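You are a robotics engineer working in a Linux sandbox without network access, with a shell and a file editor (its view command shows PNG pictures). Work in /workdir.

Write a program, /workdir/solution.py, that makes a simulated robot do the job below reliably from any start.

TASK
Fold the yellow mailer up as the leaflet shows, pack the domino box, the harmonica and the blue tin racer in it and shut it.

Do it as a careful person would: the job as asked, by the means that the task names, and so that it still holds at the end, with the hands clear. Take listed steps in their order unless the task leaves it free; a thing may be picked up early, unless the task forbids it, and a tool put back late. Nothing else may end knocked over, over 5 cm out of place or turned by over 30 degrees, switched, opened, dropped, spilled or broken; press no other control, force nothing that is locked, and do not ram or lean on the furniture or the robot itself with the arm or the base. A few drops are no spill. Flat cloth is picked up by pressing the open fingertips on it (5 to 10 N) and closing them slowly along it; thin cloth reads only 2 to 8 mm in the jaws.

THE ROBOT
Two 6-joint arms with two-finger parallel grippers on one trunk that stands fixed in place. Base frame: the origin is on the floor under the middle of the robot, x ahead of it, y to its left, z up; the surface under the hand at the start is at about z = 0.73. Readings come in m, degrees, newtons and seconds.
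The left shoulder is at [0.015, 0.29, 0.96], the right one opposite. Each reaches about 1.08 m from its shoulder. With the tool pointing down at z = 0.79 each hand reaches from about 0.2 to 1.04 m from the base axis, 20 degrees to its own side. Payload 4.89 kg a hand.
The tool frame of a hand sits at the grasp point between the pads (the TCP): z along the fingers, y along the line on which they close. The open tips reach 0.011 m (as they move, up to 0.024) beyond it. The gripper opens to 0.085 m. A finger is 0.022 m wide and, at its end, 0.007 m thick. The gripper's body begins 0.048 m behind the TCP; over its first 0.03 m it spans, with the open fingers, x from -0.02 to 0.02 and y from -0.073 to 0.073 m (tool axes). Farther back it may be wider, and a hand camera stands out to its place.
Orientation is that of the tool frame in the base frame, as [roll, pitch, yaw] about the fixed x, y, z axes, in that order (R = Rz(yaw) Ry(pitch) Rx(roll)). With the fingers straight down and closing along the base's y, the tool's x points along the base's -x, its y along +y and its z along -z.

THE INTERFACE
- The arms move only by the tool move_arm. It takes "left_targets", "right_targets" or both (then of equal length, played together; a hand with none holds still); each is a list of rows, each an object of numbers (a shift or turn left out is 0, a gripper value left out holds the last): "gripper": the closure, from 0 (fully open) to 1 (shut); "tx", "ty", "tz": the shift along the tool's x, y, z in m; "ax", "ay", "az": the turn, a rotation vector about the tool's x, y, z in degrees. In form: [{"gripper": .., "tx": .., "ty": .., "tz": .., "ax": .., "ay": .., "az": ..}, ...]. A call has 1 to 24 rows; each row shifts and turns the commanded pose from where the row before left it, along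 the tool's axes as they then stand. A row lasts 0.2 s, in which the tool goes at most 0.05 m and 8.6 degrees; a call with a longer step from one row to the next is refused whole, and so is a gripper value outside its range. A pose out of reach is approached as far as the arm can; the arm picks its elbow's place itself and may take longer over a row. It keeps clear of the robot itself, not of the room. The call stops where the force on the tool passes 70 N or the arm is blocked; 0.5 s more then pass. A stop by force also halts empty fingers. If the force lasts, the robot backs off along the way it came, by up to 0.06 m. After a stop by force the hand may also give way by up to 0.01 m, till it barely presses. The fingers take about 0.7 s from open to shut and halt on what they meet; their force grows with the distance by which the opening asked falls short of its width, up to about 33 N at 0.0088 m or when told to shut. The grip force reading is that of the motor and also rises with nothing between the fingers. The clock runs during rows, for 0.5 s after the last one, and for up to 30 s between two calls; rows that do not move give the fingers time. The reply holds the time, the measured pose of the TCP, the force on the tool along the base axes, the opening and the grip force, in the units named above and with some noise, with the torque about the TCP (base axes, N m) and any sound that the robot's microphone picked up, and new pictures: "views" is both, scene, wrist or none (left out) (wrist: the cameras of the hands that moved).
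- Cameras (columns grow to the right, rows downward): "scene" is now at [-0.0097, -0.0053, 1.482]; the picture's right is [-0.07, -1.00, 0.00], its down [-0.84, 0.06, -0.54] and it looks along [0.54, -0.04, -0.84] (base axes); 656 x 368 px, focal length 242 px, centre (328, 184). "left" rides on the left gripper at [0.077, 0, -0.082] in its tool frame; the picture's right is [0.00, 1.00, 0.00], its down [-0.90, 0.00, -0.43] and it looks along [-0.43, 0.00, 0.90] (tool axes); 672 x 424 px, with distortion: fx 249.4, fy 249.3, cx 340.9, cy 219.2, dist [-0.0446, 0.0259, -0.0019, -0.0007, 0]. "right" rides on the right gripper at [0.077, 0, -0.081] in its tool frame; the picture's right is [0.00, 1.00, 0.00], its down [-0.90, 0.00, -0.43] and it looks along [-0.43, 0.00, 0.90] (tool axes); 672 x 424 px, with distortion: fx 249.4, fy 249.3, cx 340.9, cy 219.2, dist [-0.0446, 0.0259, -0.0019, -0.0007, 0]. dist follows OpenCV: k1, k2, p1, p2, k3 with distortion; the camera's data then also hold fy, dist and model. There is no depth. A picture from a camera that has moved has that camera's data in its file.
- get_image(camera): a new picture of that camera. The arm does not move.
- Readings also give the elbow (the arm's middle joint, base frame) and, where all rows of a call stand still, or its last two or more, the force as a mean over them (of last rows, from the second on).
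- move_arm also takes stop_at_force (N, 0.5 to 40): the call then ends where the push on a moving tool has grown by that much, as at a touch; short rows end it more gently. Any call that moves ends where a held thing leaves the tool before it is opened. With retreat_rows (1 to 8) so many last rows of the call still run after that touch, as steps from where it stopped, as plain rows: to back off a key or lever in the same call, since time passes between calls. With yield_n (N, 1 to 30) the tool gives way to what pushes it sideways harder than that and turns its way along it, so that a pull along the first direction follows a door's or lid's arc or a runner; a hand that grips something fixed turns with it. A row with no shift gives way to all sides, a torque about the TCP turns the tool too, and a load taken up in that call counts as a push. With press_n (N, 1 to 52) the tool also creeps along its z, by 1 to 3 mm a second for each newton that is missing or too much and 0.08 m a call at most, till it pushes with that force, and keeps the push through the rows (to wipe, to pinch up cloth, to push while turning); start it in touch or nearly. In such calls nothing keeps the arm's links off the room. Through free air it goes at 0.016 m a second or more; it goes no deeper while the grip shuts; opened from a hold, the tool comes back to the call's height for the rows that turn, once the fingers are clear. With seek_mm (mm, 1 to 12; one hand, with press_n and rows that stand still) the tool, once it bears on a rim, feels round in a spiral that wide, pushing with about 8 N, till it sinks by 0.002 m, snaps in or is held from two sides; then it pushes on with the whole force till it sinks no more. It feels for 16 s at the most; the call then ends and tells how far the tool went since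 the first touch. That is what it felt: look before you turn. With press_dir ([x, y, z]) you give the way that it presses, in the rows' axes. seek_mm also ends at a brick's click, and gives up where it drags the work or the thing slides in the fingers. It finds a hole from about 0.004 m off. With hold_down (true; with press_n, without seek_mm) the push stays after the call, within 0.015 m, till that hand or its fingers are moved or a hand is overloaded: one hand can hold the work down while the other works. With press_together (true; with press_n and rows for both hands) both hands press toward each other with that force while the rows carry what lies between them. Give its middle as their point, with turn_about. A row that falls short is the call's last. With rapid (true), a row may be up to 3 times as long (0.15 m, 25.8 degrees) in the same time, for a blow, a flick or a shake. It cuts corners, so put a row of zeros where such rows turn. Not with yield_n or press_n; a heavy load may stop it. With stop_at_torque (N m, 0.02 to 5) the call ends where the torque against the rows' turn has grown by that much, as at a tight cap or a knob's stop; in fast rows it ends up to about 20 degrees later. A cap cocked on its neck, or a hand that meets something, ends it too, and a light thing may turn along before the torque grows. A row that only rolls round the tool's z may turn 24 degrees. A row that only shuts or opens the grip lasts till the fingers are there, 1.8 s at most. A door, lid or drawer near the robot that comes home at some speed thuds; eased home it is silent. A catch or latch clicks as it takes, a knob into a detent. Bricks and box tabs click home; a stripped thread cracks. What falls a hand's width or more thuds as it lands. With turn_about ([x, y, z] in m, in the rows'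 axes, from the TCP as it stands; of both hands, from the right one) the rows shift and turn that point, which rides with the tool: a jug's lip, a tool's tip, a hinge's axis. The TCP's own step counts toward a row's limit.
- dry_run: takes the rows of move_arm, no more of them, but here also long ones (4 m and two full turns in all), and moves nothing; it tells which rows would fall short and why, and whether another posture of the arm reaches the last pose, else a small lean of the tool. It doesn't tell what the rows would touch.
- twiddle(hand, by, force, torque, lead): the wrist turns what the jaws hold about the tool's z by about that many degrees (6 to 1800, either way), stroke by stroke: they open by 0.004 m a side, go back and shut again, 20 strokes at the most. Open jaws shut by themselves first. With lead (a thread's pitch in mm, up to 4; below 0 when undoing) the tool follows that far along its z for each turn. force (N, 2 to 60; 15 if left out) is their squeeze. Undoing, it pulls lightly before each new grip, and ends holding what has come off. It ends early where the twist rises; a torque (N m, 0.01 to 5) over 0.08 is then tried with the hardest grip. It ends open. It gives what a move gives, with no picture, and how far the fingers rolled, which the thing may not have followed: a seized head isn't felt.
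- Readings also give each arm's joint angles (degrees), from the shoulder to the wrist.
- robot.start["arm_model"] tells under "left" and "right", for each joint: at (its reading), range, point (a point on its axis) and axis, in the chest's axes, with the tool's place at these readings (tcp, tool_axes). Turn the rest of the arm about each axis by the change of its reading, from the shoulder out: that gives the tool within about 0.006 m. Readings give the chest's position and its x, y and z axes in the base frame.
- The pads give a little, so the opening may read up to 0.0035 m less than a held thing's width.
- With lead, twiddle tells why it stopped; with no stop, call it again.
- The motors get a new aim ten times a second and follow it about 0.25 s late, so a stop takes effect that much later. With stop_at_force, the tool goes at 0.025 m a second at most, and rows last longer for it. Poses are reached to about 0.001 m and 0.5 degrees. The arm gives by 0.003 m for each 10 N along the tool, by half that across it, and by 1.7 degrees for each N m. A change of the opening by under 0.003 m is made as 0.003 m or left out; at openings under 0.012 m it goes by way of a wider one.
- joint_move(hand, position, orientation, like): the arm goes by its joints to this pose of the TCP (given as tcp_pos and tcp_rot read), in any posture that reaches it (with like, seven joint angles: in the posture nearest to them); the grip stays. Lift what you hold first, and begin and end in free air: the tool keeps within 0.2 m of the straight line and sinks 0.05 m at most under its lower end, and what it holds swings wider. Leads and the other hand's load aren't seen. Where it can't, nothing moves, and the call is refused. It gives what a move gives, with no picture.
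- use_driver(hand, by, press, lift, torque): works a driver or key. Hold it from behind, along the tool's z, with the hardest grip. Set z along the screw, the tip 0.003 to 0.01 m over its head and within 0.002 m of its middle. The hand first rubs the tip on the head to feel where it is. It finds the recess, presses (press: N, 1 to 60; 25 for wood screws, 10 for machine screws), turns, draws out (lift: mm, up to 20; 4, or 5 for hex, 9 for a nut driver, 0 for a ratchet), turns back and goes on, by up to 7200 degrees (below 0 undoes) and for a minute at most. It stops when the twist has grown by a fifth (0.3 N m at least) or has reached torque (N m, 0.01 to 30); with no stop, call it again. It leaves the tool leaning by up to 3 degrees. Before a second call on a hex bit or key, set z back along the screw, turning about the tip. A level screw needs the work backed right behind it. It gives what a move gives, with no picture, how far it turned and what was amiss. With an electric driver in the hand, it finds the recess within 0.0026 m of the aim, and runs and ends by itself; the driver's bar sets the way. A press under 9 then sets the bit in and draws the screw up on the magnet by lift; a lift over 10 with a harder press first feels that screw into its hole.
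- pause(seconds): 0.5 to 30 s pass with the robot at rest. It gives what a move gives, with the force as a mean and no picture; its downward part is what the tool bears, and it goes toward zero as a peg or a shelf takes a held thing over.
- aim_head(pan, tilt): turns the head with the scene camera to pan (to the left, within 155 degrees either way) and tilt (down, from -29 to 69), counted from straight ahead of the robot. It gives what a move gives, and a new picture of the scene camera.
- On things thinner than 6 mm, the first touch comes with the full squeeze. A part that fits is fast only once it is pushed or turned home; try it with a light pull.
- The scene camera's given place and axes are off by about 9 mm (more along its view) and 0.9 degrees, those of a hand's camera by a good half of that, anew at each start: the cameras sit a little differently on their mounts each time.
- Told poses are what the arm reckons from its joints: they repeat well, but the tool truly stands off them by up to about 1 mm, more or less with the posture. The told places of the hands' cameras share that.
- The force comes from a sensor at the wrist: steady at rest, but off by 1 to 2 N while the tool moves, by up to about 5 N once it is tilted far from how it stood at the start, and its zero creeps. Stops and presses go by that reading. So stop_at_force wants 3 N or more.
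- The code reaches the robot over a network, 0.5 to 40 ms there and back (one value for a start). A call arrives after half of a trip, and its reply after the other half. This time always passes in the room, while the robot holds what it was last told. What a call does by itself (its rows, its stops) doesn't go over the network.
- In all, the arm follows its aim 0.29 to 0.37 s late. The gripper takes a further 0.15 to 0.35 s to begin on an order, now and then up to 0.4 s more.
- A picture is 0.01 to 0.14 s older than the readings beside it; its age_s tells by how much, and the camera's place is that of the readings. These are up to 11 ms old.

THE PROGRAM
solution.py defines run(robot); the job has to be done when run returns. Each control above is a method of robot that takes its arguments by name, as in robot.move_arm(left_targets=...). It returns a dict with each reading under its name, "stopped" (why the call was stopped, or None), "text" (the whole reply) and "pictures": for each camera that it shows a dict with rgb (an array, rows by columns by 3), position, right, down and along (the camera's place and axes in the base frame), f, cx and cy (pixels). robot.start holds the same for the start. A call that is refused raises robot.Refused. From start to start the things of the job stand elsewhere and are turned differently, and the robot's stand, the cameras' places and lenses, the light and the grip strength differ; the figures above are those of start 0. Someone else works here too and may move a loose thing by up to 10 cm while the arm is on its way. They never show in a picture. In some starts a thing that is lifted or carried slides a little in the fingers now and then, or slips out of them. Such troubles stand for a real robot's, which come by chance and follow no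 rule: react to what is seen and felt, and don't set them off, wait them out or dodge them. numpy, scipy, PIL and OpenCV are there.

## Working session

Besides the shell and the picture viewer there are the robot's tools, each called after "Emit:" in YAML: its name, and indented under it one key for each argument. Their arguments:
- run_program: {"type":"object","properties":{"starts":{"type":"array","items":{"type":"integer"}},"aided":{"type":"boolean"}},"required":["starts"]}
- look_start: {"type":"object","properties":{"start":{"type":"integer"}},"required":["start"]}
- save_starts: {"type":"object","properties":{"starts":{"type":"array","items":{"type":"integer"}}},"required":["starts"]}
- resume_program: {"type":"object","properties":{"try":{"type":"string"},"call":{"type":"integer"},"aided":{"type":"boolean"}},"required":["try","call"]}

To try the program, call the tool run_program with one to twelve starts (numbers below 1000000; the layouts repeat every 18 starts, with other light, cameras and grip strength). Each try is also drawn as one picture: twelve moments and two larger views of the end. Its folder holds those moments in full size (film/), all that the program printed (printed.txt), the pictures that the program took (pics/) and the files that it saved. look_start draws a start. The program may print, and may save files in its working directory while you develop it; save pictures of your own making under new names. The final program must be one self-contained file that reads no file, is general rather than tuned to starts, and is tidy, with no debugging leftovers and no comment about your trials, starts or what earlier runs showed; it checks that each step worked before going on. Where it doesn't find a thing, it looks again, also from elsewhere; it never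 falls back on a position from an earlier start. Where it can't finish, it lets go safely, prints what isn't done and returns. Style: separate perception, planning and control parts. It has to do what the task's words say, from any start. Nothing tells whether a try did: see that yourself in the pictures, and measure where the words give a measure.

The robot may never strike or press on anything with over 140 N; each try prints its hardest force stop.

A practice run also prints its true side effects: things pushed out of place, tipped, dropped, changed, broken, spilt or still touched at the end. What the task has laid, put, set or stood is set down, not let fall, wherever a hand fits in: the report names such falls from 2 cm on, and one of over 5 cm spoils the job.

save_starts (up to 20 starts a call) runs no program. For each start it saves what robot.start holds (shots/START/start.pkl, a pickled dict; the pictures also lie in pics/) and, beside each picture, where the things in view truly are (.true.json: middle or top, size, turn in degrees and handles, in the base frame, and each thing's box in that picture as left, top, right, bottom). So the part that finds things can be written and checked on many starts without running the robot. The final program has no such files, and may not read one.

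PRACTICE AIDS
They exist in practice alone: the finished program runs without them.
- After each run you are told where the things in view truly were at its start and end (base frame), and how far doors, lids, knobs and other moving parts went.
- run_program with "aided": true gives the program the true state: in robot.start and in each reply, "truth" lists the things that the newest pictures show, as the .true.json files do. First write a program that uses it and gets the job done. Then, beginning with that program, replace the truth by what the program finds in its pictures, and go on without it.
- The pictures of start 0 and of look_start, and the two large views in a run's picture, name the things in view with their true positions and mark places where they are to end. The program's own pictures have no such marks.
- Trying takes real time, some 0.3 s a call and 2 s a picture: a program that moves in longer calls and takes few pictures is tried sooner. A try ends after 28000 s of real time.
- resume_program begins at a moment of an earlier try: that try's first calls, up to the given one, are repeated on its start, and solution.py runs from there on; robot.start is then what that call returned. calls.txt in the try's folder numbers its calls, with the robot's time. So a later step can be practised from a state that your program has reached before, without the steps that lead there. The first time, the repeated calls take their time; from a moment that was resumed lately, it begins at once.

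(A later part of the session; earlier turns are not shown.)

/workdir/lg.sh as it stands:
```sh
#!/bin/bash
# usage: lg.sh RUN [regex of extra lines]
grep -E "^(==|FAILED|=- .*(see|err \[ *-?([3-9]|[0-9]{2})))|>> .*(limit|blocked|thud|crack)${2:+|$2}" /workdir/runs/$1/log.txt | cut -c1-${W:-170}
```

Emit:
run_program:
  starts: [52,51,27,18]
  aided: true

```text
start 52: the program ran to its end; ended at 654 s after 319 calls; force stops 6, the hardest at 75 N; side effects: none; picture: runs/051_start52/film.png
truly, at the start (base frame, m): yellow mailer middle [0.69, 0.215, 0.731], turned -130.0 degrees; domino box middle [0.478, -0.085, 0.748], turned -144.0 degrees; yellow mailer inside top [0.694, 0.212, 0.733], turned -130.0 degrees; harmonica middle [0.572, -0.226, 0.748], turned -143.0 degrees; blue tin racer middle [0.528, -0.16, 0.748], turned -153.0 degrees; posting board middle [0.516, -0.143, 0.734], turned -147.0 degrees; yellow mailer front wall middle [0.618, 0.275, 0.731], turned to 0.0 degrees (shut 90.0, open 0.0); yellow mailer left front ear middle [0.701, 0.372, 0.731], turned to -0.0 degrees (shut 90.0, open 0.0); yellow mailer right front ear middle [0.538, 0.176, 0.731], turned to -0.0 degrees (shut 90.0, open 0.0); yellow mailer left outer wall middle [0.777, 0.32, 0.731], turned to 0.0 degrees (shut 90.0, open 0.0); yellow mailer right outer wall middle [0.604, 0.11, 0.731], turned to 0.0 degrees (shut 90.0, open 0.0); yellow mailer left wall top middle [0.8, 0.347, 0.731], turned to 0.0 degrees (shut 90.0, open 0.0); yellow mailer right inner wall middle [0.558, 0.056, 0.731], turned to 0.0 degrees (shut 90.0, open 0.0); yellow mailer right wall top middle [0.581, 0.083, 0.731], turned to 0.0 degrees (shut 90.0, open 0.0); yellow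 mailer left inner wall middle [0.823, 0.374, 0.731], turned to 0.0 degrees (shut 90.0, open 0.0); yellow mailer back wall middle [0.763, 0.155, 0.731], turned to -0.0 degrees (shut 90.0, open 0.0)
truly, at the end (base frame, m): yellow mailer middle [0.702, 0.186, 0.731], turned -113.0 degrees; domino box middle [0.478, -0.085, 0.748], turned -144.0 degrees; yellow mailer inside top [0.706, 0.185, 0.733], turned -113.0 degrees; harmonica middle [0.572, -0.226, 0.748], turned -143.0 degrees; blue tin racer middle [0.528, -0.16, 0.748], turned -153.0 degrees; yellow mailer right lid wing middle [0.766, 0.033, 0.833], turned to 0.3 degrees (shut 90.0, open 0.0); yellow mailer left lid wing middle [0.858, 0.246, 0.832], turned to -1.2 degrees (shut 90.0, open 0.0); yellow mailer left inner wall middle [0.748, 0.292, 0.805], turned to 0.9 degrees (shut 90.0, open 0.0); yellow mailer left wall top middle [0.758, 0.318, 0.783], turned to 91.4 degrees (shut 90.0, open 0.0); yellow mailer left back ear middle [0.777, 0.263, 0.766], turned to 90.4 degrees (shut 90.0, open 0.0); yellow mailer right back ear middle [0.698, 0.079, 0.766], turned to 90.1 degrees (shut 90.0, open 0.0); yellow mailer left outer wall middle [0.751, 0.301, 0.756], turned to 49.2 degrees (shut 90.0, open 0.0); yellow mailer left front ear middle [0.706, 0.293, 0.766], turned to 90.6 degrees (shut 90.0, open 0.0); yellow mailer right front ear middle [0.628, 0.111, 0.766], turned to 92.3 degrees (shut 90.0, open 0.0); yellow mailer right wall top middle [0.634, 0.028, 0.732], turned to 0.0 degrees (shut 90.0, open 0.0); yellow mailer right inner wall middle [0.62, -0.004, 0.732], turned to -0.0 degrees (shut 90.0, open 0.0)
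truly, parts that move: yellow mailer front wall turns from 90 (shut) to 0 (open) degrees: 0 at the start, 0 to 159.2 on the way, 82 at the end; yellow mailer left front ear turns from 90 (shut) to 0 (open) degrees: -0 at the start, -70.8 to 154.4 on the way, 90.6 at the end; yellow mailer right front ear turns from 90 (shut) to 0 (open) degrees: -0 at the start, -70.8 to 157 on the way, 92.3 at the end; yellow mailer left outer wall turns from 90 (shut) to 0 (open) degrees: 0 at the start, -3 to 90.4 on the way, 49.2 at the end; yellow mailer right outer wall turns from 90 (shut) to 0 (open) degrees: 0 at the start, 0 to 2.9 on the way, 0 at the end; yellow mailer left wall top turns from 90 (shut) to 0 (open) degrees: 0 at the start, -3 to 153.7 on the way, 91.4 at the end; yellow mailer right inner wall turns from 90 (shut) to 0 (open) degrees: 0 at the start, 0 to 0 on the way, -0 at the end; yellow mailer right wall top turns from 90 (shut) to 0 (open) degrees: 0 at the start, 0 to 0 on the way, 0 at the end
lifting the lid: the right hand fell short
the left side wall: the left hand was stopped: stopped in row 2 (right hand): the force on the tool passed its limit at 70 N (the readings are from after the stop); the commanded pose is now the measured one
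the left side wall: the left hand was stopped: stopped in row 6 (left hand): the force on the tool passed its limit at 74 N (the readings are from after the stop); the commanded pose is now the measured one
the left side wall: the left hand was stopped: stopped in row 5 (left hand): the force on the tool passed its limit at 73 N (the readings are from after the stop); the commanded pose is now the measured one
the left side wall: the left hand was stopped: stopped in row 5 (left hand): the force on the tool passed its limit at 74 N (the readings are from after the stop); the commanded pose is now the measured one
the left side wall: the left hand was stopped: stopped in row 4 (left hand): the force on the tool passed its limit at 70 N (the readings are from after the stop); the commanded pose is now the measured one
the left side wall: the left hand was stopped: stopped in row 5 (left hand): the force on the tool passed its limit at 75 N (the readings are from after the stop); the commanded pose is now the measured one
Not done: the left side wall, the right side wall, packing the harmonica, packing the racer, packing the domino box, the right wing, the left wing, the tuck flap, shutting the lid

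start 51: the program ran to its end; ended at 841 s after 444 calls; force stops 0; side effects: none; picture: runs/051_start51/film.png
truly, at the start (base frame, m): yellow mailer middle [0.346, 0.202, 0.731], turned -74.0 degrees; domino box middle [0.497, -0.097, 0.748], turned 111.0 degrees; yellow mailer inside top [0.35, 0.203, 0.733], turned -74.0 degrees; harmonica middle [0.335, -0.149, 0.748], turned 112.0 degrees; blue tin racer middle [0.411, -0.125, 0.748], turned 102.0 degrees; yellow mailer left lid wing middle [0.495, 0.364, 0.731], turned to 0.0 degrees (shut 90.0, open 0.0); yellow mailer tuck flap middle [0.611, 0.276, 0.731], turned to -0.0 degrees (shut 90.0, open 0.0); yellow mailer lid middle [0.526, 0.252, 0.731], turned to -0.0 degrees (shut 90.0, open 0.0); yellow mailer left back ear middle [0.401, 0.35, 0.731], turned to 0.0 degrees (shut 90.0, open 0.0); yellow mailer back wall middle [0.437, 0.227, 0.731], turned to -0.0 degrees (shut 90.0, open 0.0); mailer leaflet middle [0.834, 0.18, 0.863], turned -103.0 degrees; yellow mailer right lid wing middle [0.558, 0.141, 0.731], turned to 0.0 degrees (shut 90.0, open 0.0); posting board middle [0.43, -0.118, 0.734], turned 108.0 degrees; yellow mailer left outer wall middle [0.31, 0.333, 0.731], turned to 0.0 degrees (shut 90.0, open 0.0); yellow mailer left wall top middle [0.3, 0.368, 0.731], turned to 0.0 degrees (shut 90.0, open 0.0); yellow mailer left inner wall middle [0.29, 0.402, 0.731], turned to 0.0 degrees (shut 90.0, open 0.0)
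truly, at the end (base frame, m): yellow mailer left wall top middle [0.409, 0.344, 0.797], turned to 90.3 degrees (shut 90.0, open 0.0); yellow mailer right wall top middle [0.443, 0.146, 0.797], turned to 89.6 degrees (shut 90.0, open 0.0); yellow mailer left lid wing middle [0.411, 0.336, 0.771], turned to 89.1 degrees (shut 90.0, open 0.0); yellow mailer left outer wall middle [0.408, 0.347, 0.764], turned to 89.6 degrees (shut 90.0, open 0.0); yellow mailer right lid wing middle [0.442, 0.154, 0.771], turned to 89.1 degrees (shut 90.0, open 0.0); yellow mailer right outer wall middle [0.443, 0.143, 0.764], turned to 89.6 degrees (shut 90.0, open 0.0); yellow mailer left inner wall middle [0.409, 0.34, 0.764], turned to 89.1 degrees (shut 90.0, open 0.0); yellow mailer right inner wall middle [0.442, 0.15, 0.765], turned to 89.7 degrees (shut 90.0, open 0.0); yellow mailer lid middle [0.426, 0.245, 0.795], turned to 90.7 degrees (shut 90.0, open 0.0); yellow mailer back wall middle [0.486, 0.255, 0.764], turned to 90.8 degrees (shut 90.0, open 0.0); yellow mailer tuck flap middle [0.368, 0.235, 0.764], turned to 89.0 degrees (shut 90.0, open 0.0); yellow mailer front wall middle [0.365, 0.234, 0.764], turned to 89.5 degrees (shut 90.0, open 0.0); posting board middle [0.43, -0.118, 0.734], turned 108.0 degrees; mailer leaflet middle [0.834, 0.18, 0.863], turned -103.0 degrees; buggy body middle [0.55, 0.811, 0.746], turned -90.0 degrees
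truly, parts that move: yellow mailer left lid wing turns from 90 (shut) to 0 (open) degrees: 0 at the start, 0 to 146.9 on the way, 89.1 at the end; yellow mailer tuck flap turns from 90 (shut) to 0 (open) degrees: -0 at the start, -31.5 to 107.9 on the way, 89 at the end; yellow mailer lid turns from 90 (shut) to 0 (open) degrees: -0 at the start, -82 to 90.7 on the way, 90.7 at the end; yellow mailer left back ear turns from 90 (shut) to 0 (open) degrees: 0 at the start, -71.9 to 154.5 on the way, 89.6 at the end; yellow mailer back wall turns from 90 (shut) to 0 (open) degrees: -0 at the start, -0.1 to 159.1 on the way, 90.8 at the end; yellow mailer right lid wing turns from 90 (shut) to 0 (open) degrees: 0 at the start, -3.2 to 147.2 on the way, 89.1 at the end; yellow mailer left outer wall turns from 90 (shut) to 0 (open) degrees: 0 at the start, -0.2 to 90.4 on the way, 89.6 at the end; yellow mailer left wall top turns from 90 (shut) to 0 (open) degrees: 0 at the start, -2.7 to 92.5 on the way, 90.3 at the end
packing the racer: the fingers shut on nothing
The mailer is folded, packed and shut.

start 27: the program ran to its end; ended at 892 s after 461 calls; force stops 2, the hardest at 70 N; side effects: none; picture: runs/051_start27/film.png
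truly, at the start (base frame, m): yellow mailer middle [0.359, 0.112, 0.731], turned -83.0 degrees; domino box middle [0.455, -0.271, 0.748], turned 101.0 degrees; yellow mailer inside top [0.362, 0.112, 0.733], turned -83.0 degrees; harmonica middle [0.287, -0.295, 0.748], turned 102.0 degrees; blue tin racer middle [0.366, -0.284, 0.748], turned 92.0 degrees; yellow mailer lid middle [0.544, 0.133, 0.731], turned to -0.0 degrees (shut 90.0, open 0.0); yellow mailer right lid wing middle [0.558, 0.018, 0.731], turned to 0.0 degrees (shut 90.0, open 0.0); yellow mailer tuck flap middle [0.632, 0.144, 0.731], turned to -0.0 degrees (shut 90.0, open 0.0); yellow mailer back wall middle [0.452, 0.123, 0.731], turned to -0.0 degrees (shut 90.0, open 0.0); yellow mailer right back ear middle [0.465, -0.004, 0.731], turned to 0.0 degrees (shut 90.0, open 0.0); posting board middle [0.386, -0.281, 0.734], turned 98.0 degrees; yellow mailer left lid wing middle [0.531, 0.249, 0.731], turned to 0.0 degrees (shut 90.0, open 0.0); yellow mailer left back ear middle [0.436, 0.249, 0.731], turned to 0.0 degrees (shut 90.0, open 0.0); mailer leaflet middle [0.836, -0.038, 0.863], turned -104.0 degrees; yellow mailer right outer wall middle [0.374, -0.023, 0.731], turned to 0.0 degrees (shut 90.0, open 0.0); yellow mailer right wall top middle [0.378, -0.059, 0.731], turned to 0.0 degrees (shut 90.0, open 0.0)
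truly, at the end (base frame, m): yellow mailer left wall top middle [0.407, 0.202, 0.797], turned to 90.3 degrees (shut 90.0, open 0.0); yellow mailer right wall top middle [0.385, 0.003, 0.796], turned to 90.9 degrees (shut 90.0, open 0.0); yellow mailer left lid wing middle [0.406, 0.195, 0.771], turned to 89.0 degrees (shut 90.0, open 0.0); yellow mailer right lid wing middle [0.386, 0.011, 0.771], turned to 89.0 degrees (shut 90.0, open 0.0); yellow mailer left outer wall middle [0.407, 0.206, 0.764], turned to 89.6 degrees (shut 90.0, open 0.0); yellow mailer right outer wall middle [0.384, 0.0, 0.764], turned to 89.6 degrees (shut 90.0, open 0.0); yellow mailer left inner wall middle [0.406, 0.199, 0.764], turned to 89.0 degrees (shut 90.0, open 0.0); yellow mailer right inner wall middle [0.385, 0.007, 0.764], turned to 88.5 degrees (shut 90.0, open 0.0); yellow mailer lid middle [0.396, 0.103, 0.795], turned to 90.0 degrees (shut 90.0, open 0.0); yellow mailer back wall middle [0.456, 0.096, 0.764], turned to 91.0 degrees (shut 90.0, open 0.0); yellow mailer tuck flap middle [0.337, 0.109, 0.765], turned to 89.6 degrees (shut 90.0, open 0.0); yellow mailer front wall middle [0.334, 0.11, 0.764], turned to 89.4 degrees (shut 90.0, open 0.0); posting board middle [0.386, -0.281, 0.734], turned 98.0 degrees; mailer leaflet middle [0.836, -0.038, 0.863], turned -104.0 degrees
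truly, parts that move: yellow mailer lid turns from 90 (shut) to 0 (open) degrees: -0 at the start, -82.2 to 90 on the way, 90 at the end; yellow mailer right lid wing turns from 90 (shut) to 0 (open) degrees: 0 at the start, -4 to 147.1 on the way, 89 at the end; yellow mailer tuck flap turns from 90 (shut) to 0 (open) degrees: -0 at the start, -31.5 to 109.2 on the way, 89.6 at the end; yellow mailer back wall turns from 90 (shut) to 0 (open) degrees: -0 at the start, -0.1 to 159.1 on the way, 91 at the end; yellow mailer right back ear turns from 90 (shut) to 0 (open) degrees: 0 at the start, -71.7 to 153.6 on the way, 89.6 at the end; yellow mailer left lid wing turns from 90 (shut) to 0 (open) degrees: 0 at the start, 0 to 147.2 on the way, 89 at the end; yellow mailer left back ear turns from 90 (shut) to 0 (open) degrees: 0 at the start, -71.7 to 154.8 on the way, 89.6 at the end; yellow mailer right outer wall turns from 90 (shut) to 0 (open) degrees: 0 at the start, -0.2 to 90.5 on the way, 89.6 at the end
finding the blank: the pictures of it do not agree
the front wall: the right hand was stopped: stopped in row 7 (left hand): the force on the tool passed its limit at 70 N (the readings are from after the stop); the commanded pose is now the measured one
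the right side wall: the right hand was stopped: stopped in row 6 (right hand): the force on the tool passed its limit at 70 N (the readings are from after the stop); the commanded pose is now the measured one
The mailer is folded, packed and shut.

start 18: the program ran to its end; ended at 864 s after 438 calls; force stops 0; side effects: none; picture: runs/051_start18/film.png
truly, at the start (base frame, m): yellow mailer middle [0.379, 0.152, 0.731], turned -102.0 degrees; domino box middle [0.635, -0.277, 0.748], turned 74.0 degrees; yellow mailer inside top [0.383, 0.151, 0.733], turned -102.0 degrees; harmonica middle [0.475, -0.221, 0.748], turned 75.0 degrees; blue tin racer middle [0.55, -0.247, 0.748], turned 65.0 degrees; mailer leaflet middle [0.843, 0.21, 0.863], turned -107.0 degrees; yellow mailer left lid wing middle [0.586, 0.225, 0.731], turned to 0.0 degrees (shut 90.0, open 0.0); posting board middle [0.569, -0.254, 0.734], turned 71.0 degrees; yellow mailer tuck flap middle [0.648, 0.093, 0.731], turned to -0.0 degrees (shut 90.0, open 0.0); yellow mailer lid middle [0.561, 0.112, 0.731], turned to -0.0 degrees (shut 90.0, open 0.0); yellow mailer left back ear middle [0.497, 0.256, 0.731], turned to 0.0 degrees (shut 90.0, open 0.0); yellow mailer back wall middle [0.471, 0.132, 0.731], turned to -0.0 degrees (shut 90.0, open 0.0); yellow mailer left outer wall middle [0.408, 0.285, 0.731], turned to 0.0 degrees (shut 90.0, open 0.0); yellow mailer left wall top middle [0.416, 0.32, 0.731], turned to 0.0 degrees (shut 90.0, open 0.0); yellow mailer right lid wing middle [0.537, -0.002, 0.731], turned to 0.0 degrees (shut 90.0, open 0.0); yellow mailer left inner wall middle [0.423, 0.354, 0.731], turned to 0.0 degrees (shut 90.0, open 0.0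)
truly, at the end (base frame, m): yellow mailer right wall top middle [0.37, 0.107, 0.796], turned to 90.6 degrees (shut 90.0, open 0.0); yellow mailer left wall top middle [0.428, 0.299, 0.797], turned to 88.7 degrees (shut 90.0, open 0.0); yellow mailer right lid wing middle [0.373, 0.115, 0.771], turned to 89.0 degrees (shut 90.0, open 0.0); yellow mailer right outer wall middle [0.369, 0.104, 0.764], turned to 89.6 degrees (shut 90.0, open 0.0); yellow mailer left lid wing middle [0.426, 0.292, 0.771], turned to 89.1 degrees (shut 90.0, open 0.0); yellow mailer left outer wall middle [0.429, 0.303, 0.764], turned to 89.6 degrees (shut 90.0, open 0.0); yellow mailer right inner wall middle [0.371, 0.111, 0.764], turned to 88.7 degrees (shut 90.0, open 0.0); yellow mailer left inner wall middle [0.427, 0.296, 0.765], turned to 90.7 degrees (shut 90.0, open 0.0); yellow mailer lid middle [0.399, 0.203, 0.795], turned to 90.0 degrees (shut 90.0, open 0.0); yellow mailer back wall middle [0.457, 0.186, 0.764], turned to 91.0 degrees (shut 90.0, open 0.0); yellow mailer tuck flap middle [0.343, 0.22, 0.765], turned to 89.6 degrees (shut 90.0, open 0.0); yellow mailer front wall middle [0.34, 0.221, 0.764], turned to 89.3 degrees (shut 90.0, open 0.0); posting board middle [0.569, -0.254, 0.734], turned 71.0 degrees; mailer leaflet middle [0.843, 0.21, 0.863], turned -107.0 degrees; buggy body middle [0.55, 0.761, 0.746], turned -90.0 degrees; buggy wing middle [0.75, 0.7, 0.773], turned -90.0 degrees
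truly, parts that move: yellow mailer left lid wing turns from 90 (shut) to 0 (open) degrees: 0 at the start, 0 to 147.2 on the way, 89.1 at the end; yellow mailer tuck flap turns from 90 (shut) to 0 (open) degrees: -0 at the start, -30.9 to 105.7 on the way, 89.6 at the end; yellow mailer lid turns from 90 (shut) to 0 (open) degrees: -0 at the start, -82.2 to 90 on the way, 90 at the end; yellow mailer left back ear turns from 90 (shut) to 0 (open) degrees: 0 at the start, -71.7 to 153.8 on the way, 89.6 at the end; yellow mailer back wall turns from 90 (shut) to 0 (open) degrees: -0 at the start, -0.1 to 159.1 on the way, 91 at the end; yellow mailer left outer wall turns from 90 (shut) to 0 (open) degrees: 0 at the start, -0.9 to 90.4 on the way, 89.6 at the end; yellow mailer left wall top turns from 90 (shut) to 0 (open) degrees: 0 at the start, -3.3 to 91.3 on the way, 88.7 at the end; yellow mailer right lid wing turns from 90 (shut) to 0 (open) degrees: 0 at the start, -3.6 to 146.8 on the way, 89 at the end
the right ears: the right hand fell short
The mailer is folded, packed and shut.
```

```bash
cd /workdir; W=150 ./lg.sh 051_start52 | head -60
```

```text
== step 0 finding the blank #0
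=- #15 see domin scene r200 [367.8  26.8   8. ] -14 s0.82 err [ 0.8 -0.6]
=- #15 see racer scene r200 [403.7 105.8   8. ] -26 s0.67 err [12.9 -3.2]
=- #15 see harmo scene r200 [419.2 179.6   8. ] -8 s0.45 err [ 5.6 -9.2]
== step 1 the front wall #15
== #43 front_is_up at 691,216,-130 moved 1.2 err [ 1.1 -0. ] -0.4 bare 0 cpu 0.2 front=92/91
== step 2 lifting the lid #43
FAILED #75 lifting the lid the right hand fell short
== #85 lid_is_lifted at 692,216,-130 moved 1.3 err [0.8 0.2] -0.3 bare 0 cpu 0.3 back=66/64 lid=-2/1 flap=9/4
== step 3 the back wall #85
== #97 settle at 693,216,-134 moved 1.5 err [ 0.1 -0.4] 0.4 bare 8 cpu 0.1 
== #118 back_is_up at 693,217,-135 moved 1.5 err [0.7 0.1] -0.3 bare 0 cpu 0.4 back=86/86 lid=-41/-41 flap=2/4
== step 4 the right ears #118
== #139 ears_are_in at 694,217,-135 moved 0.5 err [ 0.8 -0.1] -0.2 bare 0 cpu 0.3 ear+-=90/93 front=88/86 back=82/82 ear++=90/91
== step 5 the left ears #139
== #151 settle at 694,199,-110 moved 1.0 err [ 0.5 -1. ] 0.0 bare 3 cpu 0.1 
== #173 ears_are_in at 694,199,-110 moved 0.8 err [0.3 0.2] -0.0 bare 0 cpu 0.3 ear--=90/91 front=87/85 back=81/81 ear-+=90/90
== step 6 the left side wall #173
   >> move_arm stopped in row 2 (right hand): the force on the tool passed its limit at 70 N (the readings are from after the stop)
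FAILED #200 the left side wall the left hand was stopped: stopped in row 2 (right hand): the force on the tool passed its limit at 70 N (the readings 
== #210 wall_is_locked at 699,202,-111 moved 5.8 err [ 0.9 -0.1] 0.1 bare 0 cpu 0.5 front=87/86 back=84/84 out-=49/49 top-=13/10 inn-=72/74
   >> move_arm stopped in row 6 (left hand): the force on the tool passed its limit at 74 N (the readings are from after the stop)
FAILED #222 the left side wall the left hand was stopped: stopped in row 6 (left hand): the force on the tool passed its limit at 74 N (the readings a
== #232 wall_is_locked at 697,195,-111 moved 8.8 err [0.9 0.5] 0.1 bare 0 cpu 0.4 front=85/83 back=81/82 out-=49/49 top-=68/85 inn-=74/7
   >> move_arm stopped in row 5 (left hand): the force on the tool passed its limit at 73 N (the readings are from after the stop)
FAILED #243 the left side wall the left hand was stopped: stopped in row 5 (left hand): the force on the tool passed its limit at 73 N (the readings a
== #255 wall_is_locked at 695,187,-112 moved 10.8 err [ 0.4 -0.3] -0.1 bare 0 cpu 0.4 front=83/82 back=81/82 out-=49/49 top-=68/88 inn-=74/1
   >> move_arm stopped in row 5 (left hand): the force on the tool passed its limit at 74 N (the readings are from after the stop)
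FAILED #265 the left side wall the left hand was stopped: stopped in row 5 (left hand): the force on the tool passed its limit at 74 N (the readings a
== #275 wall_is_locked at 698,186,-112 moved 3.0 err [ 0.5 -0.8] 0.4 bare 0 cpu 0.4 front=83/82 back=80/82 out-=49/49 top-=53/91 inn-=78/0
   >> move_arm stopped in row 4 (left hand): the force on the tool passed its limit at 70 N (the readings are from after the stop)
FAILED #287 the left side wall the left hand was stopped: stopped in row 4 (left hand): the force on the tool passed its limit at 70 N (the readings a
== #297 wall_is_locked at 700,187,-113 moved 1.9 err [0.9 0.1] -0.1 bare 1 cpu 0.5 front=86/84 back=84/85 out-=49/49 top-=28/91 inn-=72/2
   >> move_arm stopped in row 5 (left hand): the force on the tool passed its limit at 75 N (the readings are from after the stop)
FAILED #309 the left side wall the left hand was stopped: stopped in row 5 (left hand): the force on the tool passed its limit at 75 N (the readings a
== #319 wall_is_locked at 702,187,-113 moved 1.4 err [1.3 0.1] 0.2 bare 1 cpu 0.3 front=84/82 back=81/82 out-=49/49 top-=28/91 inn-=72/1
```

```bash
cd /workdir; for r in 27 18 51; do echo "--- $r"; grep -n -B7 -A1 FAILED runs/051_start$r/log.txt | cut -c1-190; done
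```

```text
--- 27
5-#6 wait_at    12 r [185.5  40.7 185.3] e [0.5 0.7 0.3] 0.2 F [ 1. -0.  0.] w0.0/28   
6-#9 survey     17 l [150.1 110.1 191.1] e [0.1 0.1 1.1] 0.3 F [-0. -1. -0.] w0.0/30   
7-#10 survey     22 r [149.8 110.3 190.4] e [-0.2  0.3  0.4] 0.2 F [-0. -0. -1.] w0.0/28   
8-#13 wait_at    27 l [184.8  39.7 184.7] e [-0.2 -0.3 -0.3] 0.3 F [-0.  1.  0.] w0.0/30   
9-#14 wait_at    31 r [185.1  40.2 185.9] e [0.1 0.2 0.9] 0.3 F [-0.  0.  0.] w0.0/28   
10-=- #15 survey at 359,111,-83 moved 0.0 err [-0.8 -0. ] 0.1 bare 0 cpu 0.0 
11-=- #15 survey at 359,111,-83 moved 0.0 err [-0.8 -0.1] 0.1 bare 0 cpu 0.0 
12:FAILED #15 finding the blank the pictures of it do not agree
13-#16 withdraw   32 r [185.1  40.2 185.9] e [0. 0. 0.] 0.0 F [ 0. -0. -0.] w0.0/28   
--
35-=- #39 hold_down at 359,112,-83 moved 0.5 err [-0.6 -0.9] 0.1 bare 0 cpu 0.1 
36-#40 pry        82 r [  30.  -144.1    3.2] e [ 0.  -0.6  0.2] 0.3 F [ 1. -0.  0.] w0.0/28   
37-#41 pry        84 r [  29.8 -137.8    0.3] e [-0.2 -6.6  1.3] 1.0 F [  1. -20.   9.] w0.0/27   
38-#42 pry        85 r [  29.7 -137.7    0.3] e [-0.3 -7.5  1.3] 1.0 F [  0. -20.   9.] w0.0/27   
39-#43 pry        86 r [  29.6 -137.7    0.4] e [-0.4 -8.4  1.4] 1.1 F [  0. -23.   9.] w0.0/27   
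40-   >> move_arm stopped in row 7 (left hand): the force on the tool passed its limit at 70 N (the readings are from after the stop)
41-#44 pry        88 r [  29.6 -134.7   16.1] e [0. 0. 0.] 0.0 F [-1.  0.  0.] w0.0/28  stopped in row 7 (left hand): the force on the tool passed its limit a 
42:FAILED #44 the front wall the right hand was stopped: stopped in row 7 (left hand): the force on the tool passed its limit at 70 N (the readings are from after the stop); the commanded po
43-#45 withdraw   88 r [  29.7 -135.    16.1] e [ 0.1 -0.3  0. ] 0.1 F [-0.  1.  0.] w0.0/28   
--
207-#234 feel       493 l [-24.6  -7.4  12.1] e [ 0.4  0.6 -0.2] 0.3 F [ 0. -1.  0.] w0.0/30   
208-#235 hold       495 l [-24.6  -7.    6. ] e [-2.   1.  13.5] 0.3 F [-6. -9. 42.] w0.0/27   
209-#236 hold       496 l [-24.5  -7.    6.1] e [-2.3  3.7 12.9] 0.8 F [-6. -0. 38.] w0.0/27   
210-=- #238 hold_down at 392,103,-96 moved 0.5 err [-0.6 -0.8] 0.2 bare 0 cpu 0.1 
211-#239 pry        500 r [256.7  -2.1   3.1] e [ 0.4 -2.1  0.1] 0.2 F [0. 0. 1.] w0.0/29   
212-   >> move_arm stopped in row 6 (right hand): the force on the tool passed its limit at 70 N (the readings are from after the stop)
213-#240 pry        502 r [250.6   0.7   0.1] e [0. 0. 0.] 0.0 F [ 1. -2.  4.] w0.0/29  stopped in row 6 (right hand): the force on the tool passed its limit  
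214:FAILED #240 the right side wall the right hand was stopped: stopped in row 6 (right hand): the force on the tool passed its limit at 70 N (the readings are from after the stop); the comm
215-#241 withdraw   503 r [250.5   0.9   0.1] e [-0.1  0.2  0. ] 0.1 F [ 0. -0. -0.] w0.0/30   
--- 18
103-#114 hold       242 l [-24.3  -8.4   5.9] e [ 0.7 -0.4 13.4] 0.3 F [ 5. -7. 48.] w0.0/13   
104-#115 hold       242 l [-24.3  -8.3   5.8] e [-0.9  1.8 11. ] 0.5 F [ 1. -3. 40.] w0.0/13   
105-=- #117 hold_down at 378,226,-107 moved 0.4 err [0.4 0.3] -0.5 bare 1 cpu 0.1 
106-   >> move_arm right hand out of reach, approached as far as the arm can: row 8 (row 8: the arm would meet the robot's body; short by 0.006 m and 0.0 degrees)
107-#118 push_ear   245 r [ 144.9 -120.4   16.5] e [ 4.9 -0.4  3.5] 0.1 F [ 1.  1. -4.] w0.0/17   
108-   >> move_arm right hand out of reach, approached as far as the arm can: row 2 (row 2: the arm would meet the robot's body; short by 0.003 m and 0.0 degrees)
109-#120 push_ear   247 r [140.9 -99.2  13.6] e [0. 0. 0.] 0.0 F [ 0. -0.  0.] w0.0/17   ear+-=-22
110:FAILED #120 the right ears the right hand fell short
111-#121 withdraw   248 r [140.9 -99.2  13.6] e [0. 0. 0.] 0.0 F [-0.  0.  0.] w0.0/17   
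--- 51
253-=- #282 see racer right r140 [404.4  36.4   8. ] 16 s0.67 err [-2.9  0.6]
254-#283 travel     556 r [404.2  35.9  91.7] e [-0.2 -0.5  2.8] 0.4 F [-1. -0.  0.] w63.2/0   
255-=- #285 see racer right r40 [403.5  35.4   8. ] 16 s0.82 err [-1.7  1.4]
256-#286 travel     558 r [403.2  35.1  86.5] e [-0.3 -0.2  2.6] 0.4 F [ 0. -0.  0.] w63.2/0   
257-#287 pick       560 r [403.2  35.2  86.6] e [-0.3 -0.1  2.7] 0.4 F [ 0. -0.  0.] w63.2/0   
258-#288 pick       563 r [403.2  35.1  14.4] e [-0.3 -0.2  0.5] 0.3 F [-0.  0.  1.] w63.2/0   
259-#289 pick       565 r [403.3  35.2  14.5] e [-0.2 -0.1  0.6] 0.3 F [-0.  0.  1.] w0.0/17   
260:FAILED #289 packing the racer the fingers shut on nothing
261-#290 withdraw   566 r [403.2  35.2  15.2] e [-0.1 -0.   0.7] 0.0 F [-0.  0.  0.] w0.0/17   
```

```bash
cd /workdir; awk '/^== step 2/,/^== step 3/' runs/051_start52/log.txt | cut -c1-200; awk '/^== step 6/,/^== #232/' runs/051_start52/log.txt | cut -c1-190; grep -n -A8 "FAILED #289" runs/051_start51/log.txt | tail -6 | cut -c1-150;  grep -B4 "^=- #39 " runs/051_start27/log.txt | cut -c1-150
```

```text
== step 2 lifting the lid #43
#44 hold       93 l [-30.8 120.4  99.4] e [0.7 0.1 0.8] 0.4 F [-2.  0. -2.] w0.0/23   
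#45 feel       98 l [  0.1 175.1  13.5] e [ 0.1  0.1 -1. ] 0.3 F [ 0. -0. -0.] w0.0/23   
#46 hold       100 l [ -0.9 177.9   8.4] e [-0.9 -1.2 15.4] 0.6 F [  5. -12.  30.] w0.0/19   
#47 hold       102 l [ -0.9 177.9   8.4] e [-2.3 -1.2 19.8] 0.8 F [  2. -14.  38.] w0.0/19   
#48 hold       102 l [ -0.9 177.9   8.3] e [-3.  -0.5 21.7] 1.1 F [  1. -13.  41.] w0.0/19   
=- #50 hold_down at 693,215,-130 moved 2.7 err [1.2 0.6] -0.5 bare 4 cpu 0.1 
#51 pry        107 r [  1.3 321.6   4.9] e [ 1.3  0.6 -0.6] 0.2 F [-0.  0.  0.] w0.0/22   
#52 pry        109 r [  1.4 316.6   3.2] e [1.4 7.8 1.6] 1.3 F [-1. 15. -0.] w0.0/22   
#53 pry        110 r [  1.5 316.5   3.2] e [ 1.5 10.3  1.6] 1.6 F [-0. 20.  0.] w0.0/22   
#54 pry        111 r [  1.5 316.5   3.2] e [ 1.5 11.1  1.6] 1.7 F [-0. 21.  0.] w0.0/22   
#55 pry        112 r [  1.6 316.4   3.2] e [ 1.6 11.8  1.6] 1.8 F [-0. 24.  0.] w0.0/22   
#56 pry        114 r [ -0.1 300.1  22.2] e [-0.1 -0.1  0.5] 0.4 F [ 1.  0. -1.] w0.0/22   
#57 pry        115 r [ -0.1 321.    5.7] e [-0.1  0.   0.2] 0.4 F [ 0. -0.  1.] w0.0/22   
#58 pry        117 r [  0.2 316.3   3.7] e [0.2 8.6 2.1] 1.6 F [-4. 19. -0.] w0.0/19   flap=2
#59 pry        118 r [  0.2 316.3   4. ] e [ 0.2 10.8  2.4] 1.8 F [-5. 22. -0.] w0.0/19   
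#60 pry        119 r [  0.4 316.4   4.5] e [ 0.4 12.1  3. ] 2.0 F [-5. 25.  0.] w0.0/19   
#61 pry        121 r [  0.4 310.5  26.8] e [ 0.4 10.7  5.3] 1.9 F [-2. 21.  4.] w0.0/19   flap=26
#62 pry        124 r [  0.1 264.8  59.7] e [ 0.1  2.9 11.1] 0.9 F [ 5.  5. 16.] w0.0/22   flap=83
#63 pry        125 r [  0.1 266.4  71.8] e [ 0.1 -0.5  0. ] 0.3 F [-0. -1. -0.] w0.0/22   flap=40
#64 scoop      129 r [ -0.2 279.9  10.4] e [-0.2 -0.1  0.4] 0.4 F [-0. -0.  0.] w60.5/0   
#65 scoop      130 r [ -0.1 233.1  25.7] e [-0.1  0.8  0.9] 0.4 F [1. 4. 1.] w61.2/2   flap=74
#66 scoop      132 r [  0.8 246.8  30.9] e [ 0.8  0.8 -2.1] 0.3 F [-1.  3. -0.] w2.7/24   flap=90
#67 pinch      133 r [  0.9 246.8  30.9] e [ 0.9  0.8 -2.1] 0.3 F [-2.  4. -0.] w2.7/24   
#68 unhold     135 l [-30.  120.9 103.7] e [ 0.9 -0.4 -0.8] 0.4 F [ 1.  0. -1.] w0.0/23   
#69 hold       138 l [-227.8  -16.1   90.3] e [ 0.9 -1.1 -1. ] 0.3 F [ 1.  0. -2.] w0.0/23   
#70 feel       143 l [-157.2  -14.7   12.5] e [ 0.8  0.3 -0.5] 0.3 F [-0. -0.  0.] w0.0/23   
#71 hold       145 l [-157.5  -14.6    4.7] e [ 0.5  0.4 13.2] 0.3 F [ 7. -5. 34.] w0.0/23   
#72 hold       146 l [-157.4  -14.6    4.6] e [-1.4  1.8 16.4] 0.4 F [ 2. -1. 41.] w0.0/22   
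#73 hold       147 l [-157.4  -14.6    4.6] e [-2.   2.  17.7] 0.4 F [ 2. -1. 43.] w0.0/23   
   >> move_arm right hand out of reach, approached as far as the arm can: row 20 (row 20: the arm would meet the other arm; short by 0.016 m and 0.0 degrees)
#75 swing_lid  153 r [  0.8 -73.8 166.7] e [0. 0. 0.] 0.0 F [-3.  3.  1.] w2.7/24   out-=-3 top-=3 back=128 lid=7 flap=-26
FAILED #75 lifting the lid the right hand fell short
#76 withdraw   154 r [  0.9 -73.9 166.7] e [ 0.1 -0.1  0. ] 0.0 F [-3.  2.  0.] w2.7/25   
#77 withdraw   156 r [  1.  -74.  166.6] e [ 0.2 -0.2 -0. ] 0.2 F [-0.  0.  0.] w18.7/0   out-=-0 top-=1 back=124 flap=-0
#78 withdraw   159 r [ 16.7 -86.5 205.9] e [ 0.   0.5 -0.7] 0.2 F [-0.  0. -1.] w18.7/0   back=64 lid=1 flap=4
#79 withdraw   160 l [-157.3  -14.7    5.1] e [ 0.2 -0.2  0.5] 0.0 F [-2.  0.  4.] w0.0/23   
#80 withdraw   163 l [-184.8  -15.9  159.6] e [ 1.5 -1.1 -0.4] 0.1 F [-0. -0. -0.] w0.0/22   
#81 wait_at    167 r [184.3  40.7 184.4] e [-0.7  0.7 -0.6] 0.6 F [ 0. -1. -1.] w0.0/24   
#82 wait_at    170 l [182.9  39.3 184.4] e [-2.1 -0.7 -0.6] 0.2 F [-1. -1.  2.] w0.0/23   
== #85 lid_is_lifted at 692,216,-130 moved 1.3 err [0.8 0.2] -0.3 bare 0 cpu 0.3 back=66/64 lid=-2/1 flap=9/4
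== step 3 the back wall #85
== step 6 the left side wall #173
#174 hold       381 r [-66.5  -9.  107.4] e [-0.2 -1.  -0.9] 0.4 F [-0. -0. -1.] w0.0/24   
#175 feel       386 r [-26.5  -7.3  13.3] e [-1.5  0.7  1. ] 0.4 F [ 0. -1.  1.] w0.0/23   
#176 hold       388 r [-24.1  -6.6   6.3] e [-1.5  1.4 13.7] 0.6 F [-7. -3. 24.] w0.0/20   
#177 hold       389 r [-24.1  -6.5   6.2] e [-1.6  2.5 18.6] 0.7 F [-7. -1. 32.] w0.0/19   
#178 hold       390 r [-24.1  -6.5   6.2] e [-1.6  2.7 21.1] 0.8 F [-8. -2. 36.] w0.0/19   
#179 hold       390 r [-24.1  -6.5   6.2] e [-1.4  3.2 22.4] 0.8 F [-8. -2. 39.] w0.0/19   
=- #181 hold_down at 696,201,-110 moved 2.3 err [ 0.1 -0.5] 0.1 bare 1 cpu 0.1 
#182 pry        396 l [256.8  -0.9   3.6] e [ 0.5 -0.9  0.6] 0.2 F [0. 0. 1.] w0.0/24   
#183 pry        398 l [249.4  -0.4  -0.2] e [ 2.5 -0.4  0.8] 0.4 F [7. 0. 2.] w0.0/19   
#184 pry        398 l [249.4  -0.5  -0.2] e [ 5.  -0.5  0.8] 0.8 F [11.  1.  1.] w0.0/19   
#185 pry        399 l [249.4  -0.5  -0.1] e [ 6.2 -0.5  0.9] 1.0 F [16.  3.  0.] w0.0/19   
#186 pry        401 l [243.6  -0.4  26.8] e [ 6.  -0.4  2.6] 0.9 F [14.  2.  4.] w0.0/19   top-=12 inn-=13
#187 pry        404 l [185.8  -1.1  58. ] e [ 0.2 -1.1 -0.6] 0.2 F [ 2. -1.  0.] w0.0/19   out-=5 inn-=76
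#188 pry        405 l [187.4  -1.6  69. ] e [-0.4 -0.4 -1. ] 0.2 F [ 1. -0. -1.] w0.0/19   out-=12 inn-=68
#189 scoop      409 l [214.6  -0.9   9.9] e [-0.7 -0.9 -0.1] 0.2 F [-0. -0.  0.] w60.1/0   out-=0 top-=-1 inn-=37
#190 scoop      410 l [163.6   0.6  30.8] e [0.5 0.6 0.2] 0.1 F [2. 0. 0.] w60.5/1   top-=7 inn-=66
#191 scoop      412 l [175.3   0.3  39.2] e [0.  0.3 0.2] 0.2 F [0. 0. 1.] w3.1/23   out-=6 top-=10 inn-=75
#192 pinch      413 l [175.4   0.4  39.2] e [0.1 0.4 0.2] 0.1 F [ 0. -0.  1.] w3.1/24   
#193 raise_side 415 l [121.6   0.4 100.5] e [ 0.9  0.4 -0.4] 0.3 F [ 2.  0. -2.] w3.1/24   out-=76 top-=-2 inn-=17
#194 bear       417 l [107.    0.1 102.6] e [ 1.3  0.1 -0.4] 0.3 F [ 2.  0. -3.] w3.1/24 tab 105.8,139.3  out-=88 inn-=6
#195 raise_side 419 l [156.1   0.1 153.2] e [0.4 0.1 0.2] 0.3 F [-0. -0. -0.] w62.4/0   top-=1 inn-=29
#196 roll_side  421 l [243.4   0.5  74.3] e [ 0.4  0.5 -0. ] 0.2 F [0. 0. 0.] w62.4/0 tab 179.9,110.5  out-=41
#197 roll_side  424 l [152.2   0.2 113.7] e [0.4 0.2 0.4] 0.2 F [ 0. -1. -0.] w62.0/0 tab 105.6,130.6  out-=69 top-=3 inn-=38
#198 roll_side  426 l [95.3  0.2 70.3] e [0.3 0.2 1. ] 0.3 F [0. 1. 2.] w58.5/0 tab 44.8,73.8  out-=83 top-=11 inn-=85
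#199 roll_side  429 l [89.4  0.6 51.8] e [-6.6  0.6 19.8] 2.3 F [-17. -11.  42.] w39.4/23 tab 47.7,43.8  out-=87 top-=1 inn-=119 back=82 ear-+=95
   >> move_arm stopped in row 2 (right hand): the force on the tool passed its limit at 70 N (the readings are from after the stop)
#200 lock_side  430 l [94.4  0.2 42.3] e [0. 0. 0.] 0.0 F [ 2. -1. -0.] w22.6/13 tab 72.7,12.5 stopped in row 2 (right hand): the force on the tool passed its limit  out-=90 out+=2 top-=18 i
FAILED #200 the left side wall the left hand was stopped: stopped in row 2 (right hand): the force on the tool passed its limit at 70 N (the readings are from after the stop); the commanded 
#201 withdraw   432 l [-95.5   1.1  43.5] e [-1.2  0.9  1.2] 0.3 F [-3. -1. -0.] w19.9/10   top-=26 inn-=133
#202 withdraw   434 l [-93.4   1.9  45.2] e [1.  1.6 2.9] 0.5 F [1. 1. 0.] w36.3/1   out-=86 out+=1 top-=15 inn-=117
#203 withdraw   437 l [-95.2   0.6 163.3] e [ 0.3 -0.2  3.3] 0.4 F [-0.  0. -0.] w35.9/0   top-=10 inn-=74
#204 withdraw   438 r [24.1 -6.5  6.7] e [-0.  -0.  -0.1] 0.1 F [ 1. -1.  9.] w0.0/19   
#205 withdraw   440 r [ 41.6  -7.1 155.9] e [ 0.1  0.1 -4.1] 0.0 F [-1. -0.  1.] w0.0/24   out-=49
#206 wait_at    444 r [185.3  40.4 180.2] e [ 0.3  0.4 -4.8] 0.4 F [-0.  1.  1.] w0.0/24   
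#207 wait_at    446 l [184.7  40.  187.8] e [-0.3 -0.   2.8] 0.5 F [-1.  0. -0.] w0.0/23   
== #210 wall_is_locked at 699,202,-111 moved 5.8 err [ 0.9 -0.1] 0.1 bare 0 cpu 0.5 front=87/86 back=84/84 out-=49/49 top-=13/10 inn-=72/74
#211 hold       450 r [-66.2  -7.8 107.6] e [ 0.   0.2 -0.7] 0.3 F [ 0. -0.  0.] w0.0/23   
#212 feel       455 r [-26.3  -7.7  13.6] e [-1.3  0.3  1.3] 0.3 F [ 0. -0. -0.] w0.0/24   
#213 hold       457 r [-24.8  -7.5   6.3] e [-2.2  0.5 13.8] 0.3 F [-10.  -4.  25.] w0.0/19   
#214 hold       458 r [-24.8  -7.6   6.3] e [-1.2  1.6 18.2] 0.4 F [-8. -4. 32.] w0.0/19   
#215 hold       459 r [-24.7  -7.6   6.3] e [-0.8  2.7 20.8] 0.6 F [-8. -2. 37.] w0.0/19   
#216 hold       460 r [-24.7  -7.5   6.3] e [-0.4  3.5 21.8] 0.7 F [-7. -1. 38.] w0.0/19   
=- #218 hold_down at 701,203,-111 moved 1.7 err [ 0.9 -0.3] 0.2 bare 1 cpu 0.1 
#219 gather_sid 463 l [170.4   0.   91. ] e [-0.1  0.   0.9] 0.4 F [0. 0. 0.] w85.0/0 tab 104.3,104.3  
#221 gather_sid 473 l [106.7   1.4  52.7] e [10.7  1.4 20.7] 2.8 F [20. -7. 43.] w38.2/16 tab 75.8,70.2  front=87 ear--=144 top-=150 inn-=-39 back=87 ear-+=144
   >> move_arm stopped in row 6 (left hand): the force on the tool passed its limit at 74 N (the readings are from after the stop)
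#222 lock_side  475 l [113.   -1.1  53.6] e [0. 0. 0.] 0.0 F [ 1. -2.  6.] w35.5/0 tab 85.8,70.5 stopped in row 6 (left hand): the force on the tool passed its limit a front=83 ear--=108 out
FAILED #222 the left side wall the left hand was stopped: stopped in row 6 (left hand): the force on the tool passed its limit at 74 N (the readings are from after the stop); the commanded p
#223 withdraw   476 l [-115.2   -0.2   55.2] e [-2.2  0.9  1.6] 0.6 F [-7. -1. 10.] w19.1/4   ear--=106 top-=124 inn-=-8 ear-+=106
#224 withdraw   479 l [-116.3   -0.2   56.5] e [-3.2  0.9  2.9] 0.3 F [-2. -1.  2.] w37.4/0   ear--=114 out-=46 top-=111 inn-=5 ear-+=114
#225 withdraw   482 l [-110.1   12.6  157.1] e [-1.1 -0.3 -2.9] 1.4 F [ 0. -0. -1.] w35.5/0   ear--=91 top-=85 ear-+=90
#226 withdraw   483 r [25.8 -8.4  6.6] e [-0.3 -0.  -0. ] 0.1 F [ 3. -1.  5.] w0.0/19   
#227 withdraw   485 r [ 42.2  -9.  158.2] e [-1.2 -0.3 -1.8] 0.0 F [-0. -0. -0.] w0.0/23   out-=49
#228 wait_at    489 r [183.8  39.7 183.7] e [-1.2 -0.3 -1.3] 0.4 F [ 1. -0.  0.] w0.0/23   
#229 wait_at    491 l [186.7  39.6 180.3] e [ 1.7 -0.4 -4.7] 1.4 F [-0.  0. -1.] w0.0/23   
== #232 wall_is_locked at 697,195,-111 moved 8.8 err [0.9 0.5] 0.1 bare 0 cpu 0.4 front=85/83 back=81/82 out-=49/49 top-=68/85 inn-=74/7
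263-#292 withdraw   570 l [-259.9   10.2  185.5] e [-0.1 -0.1  0. ] 0.0 F [ 0. -0. -0.] w0.0/16   
264-#293 travel     571 r [403.4  34.3 184.4] e [ 0.2 -1.   0.5] 0.4 F [-1.  0.  0.] w62.4/0   
265-=- #295 see racer right r140 [420.  -20.8   8. ] 8 s0.82 err [-1.7  0.3]
266-#296 travel     573 r [420.7 -21.   89.5] e [ 0.7 -0.2  0.6] 0.5 F [-1.  0.  0.] w62.4/0   
267-=- #298 see racer right r40 [421.1 -21.7   8. ] 10 s0.83 err [-2.6  1.4]
268-#299 travel     576 r [420.7 -22.1  84.4] e [-0.4 -0.4  0.5] 0.3 F [-1. -0. -0.] w62.4/0   
#34 feel       75 l [30.5 44.5 16.3] e [ 0.5 -0.5  0.6] 0.2 F [ 0.  0. -0.] w0.0/30   
#35 hold       77 l [30.4 44.8  7.1] e [ 0.4  3.9 12.9] 0.2 F [-4.  1. 40.] w0.0/30   
#36 hold       78 l [30.3 44.7  7.2] e [ 1.4  7.1 14.4] 0.4 F [ 1.  9. 42.] w0.0/30   
#37 hold       79 l [30.3 44.6  7.1] e [ 1.   8.2 15.3] 0.6 F [ 2. 11. 43.] w0.0/30   
=- #39 hold_down at 359,112,-83 moved 0.5 err [-0.6 -0.9] 0.1 bare 0 cpu 0.1 
```

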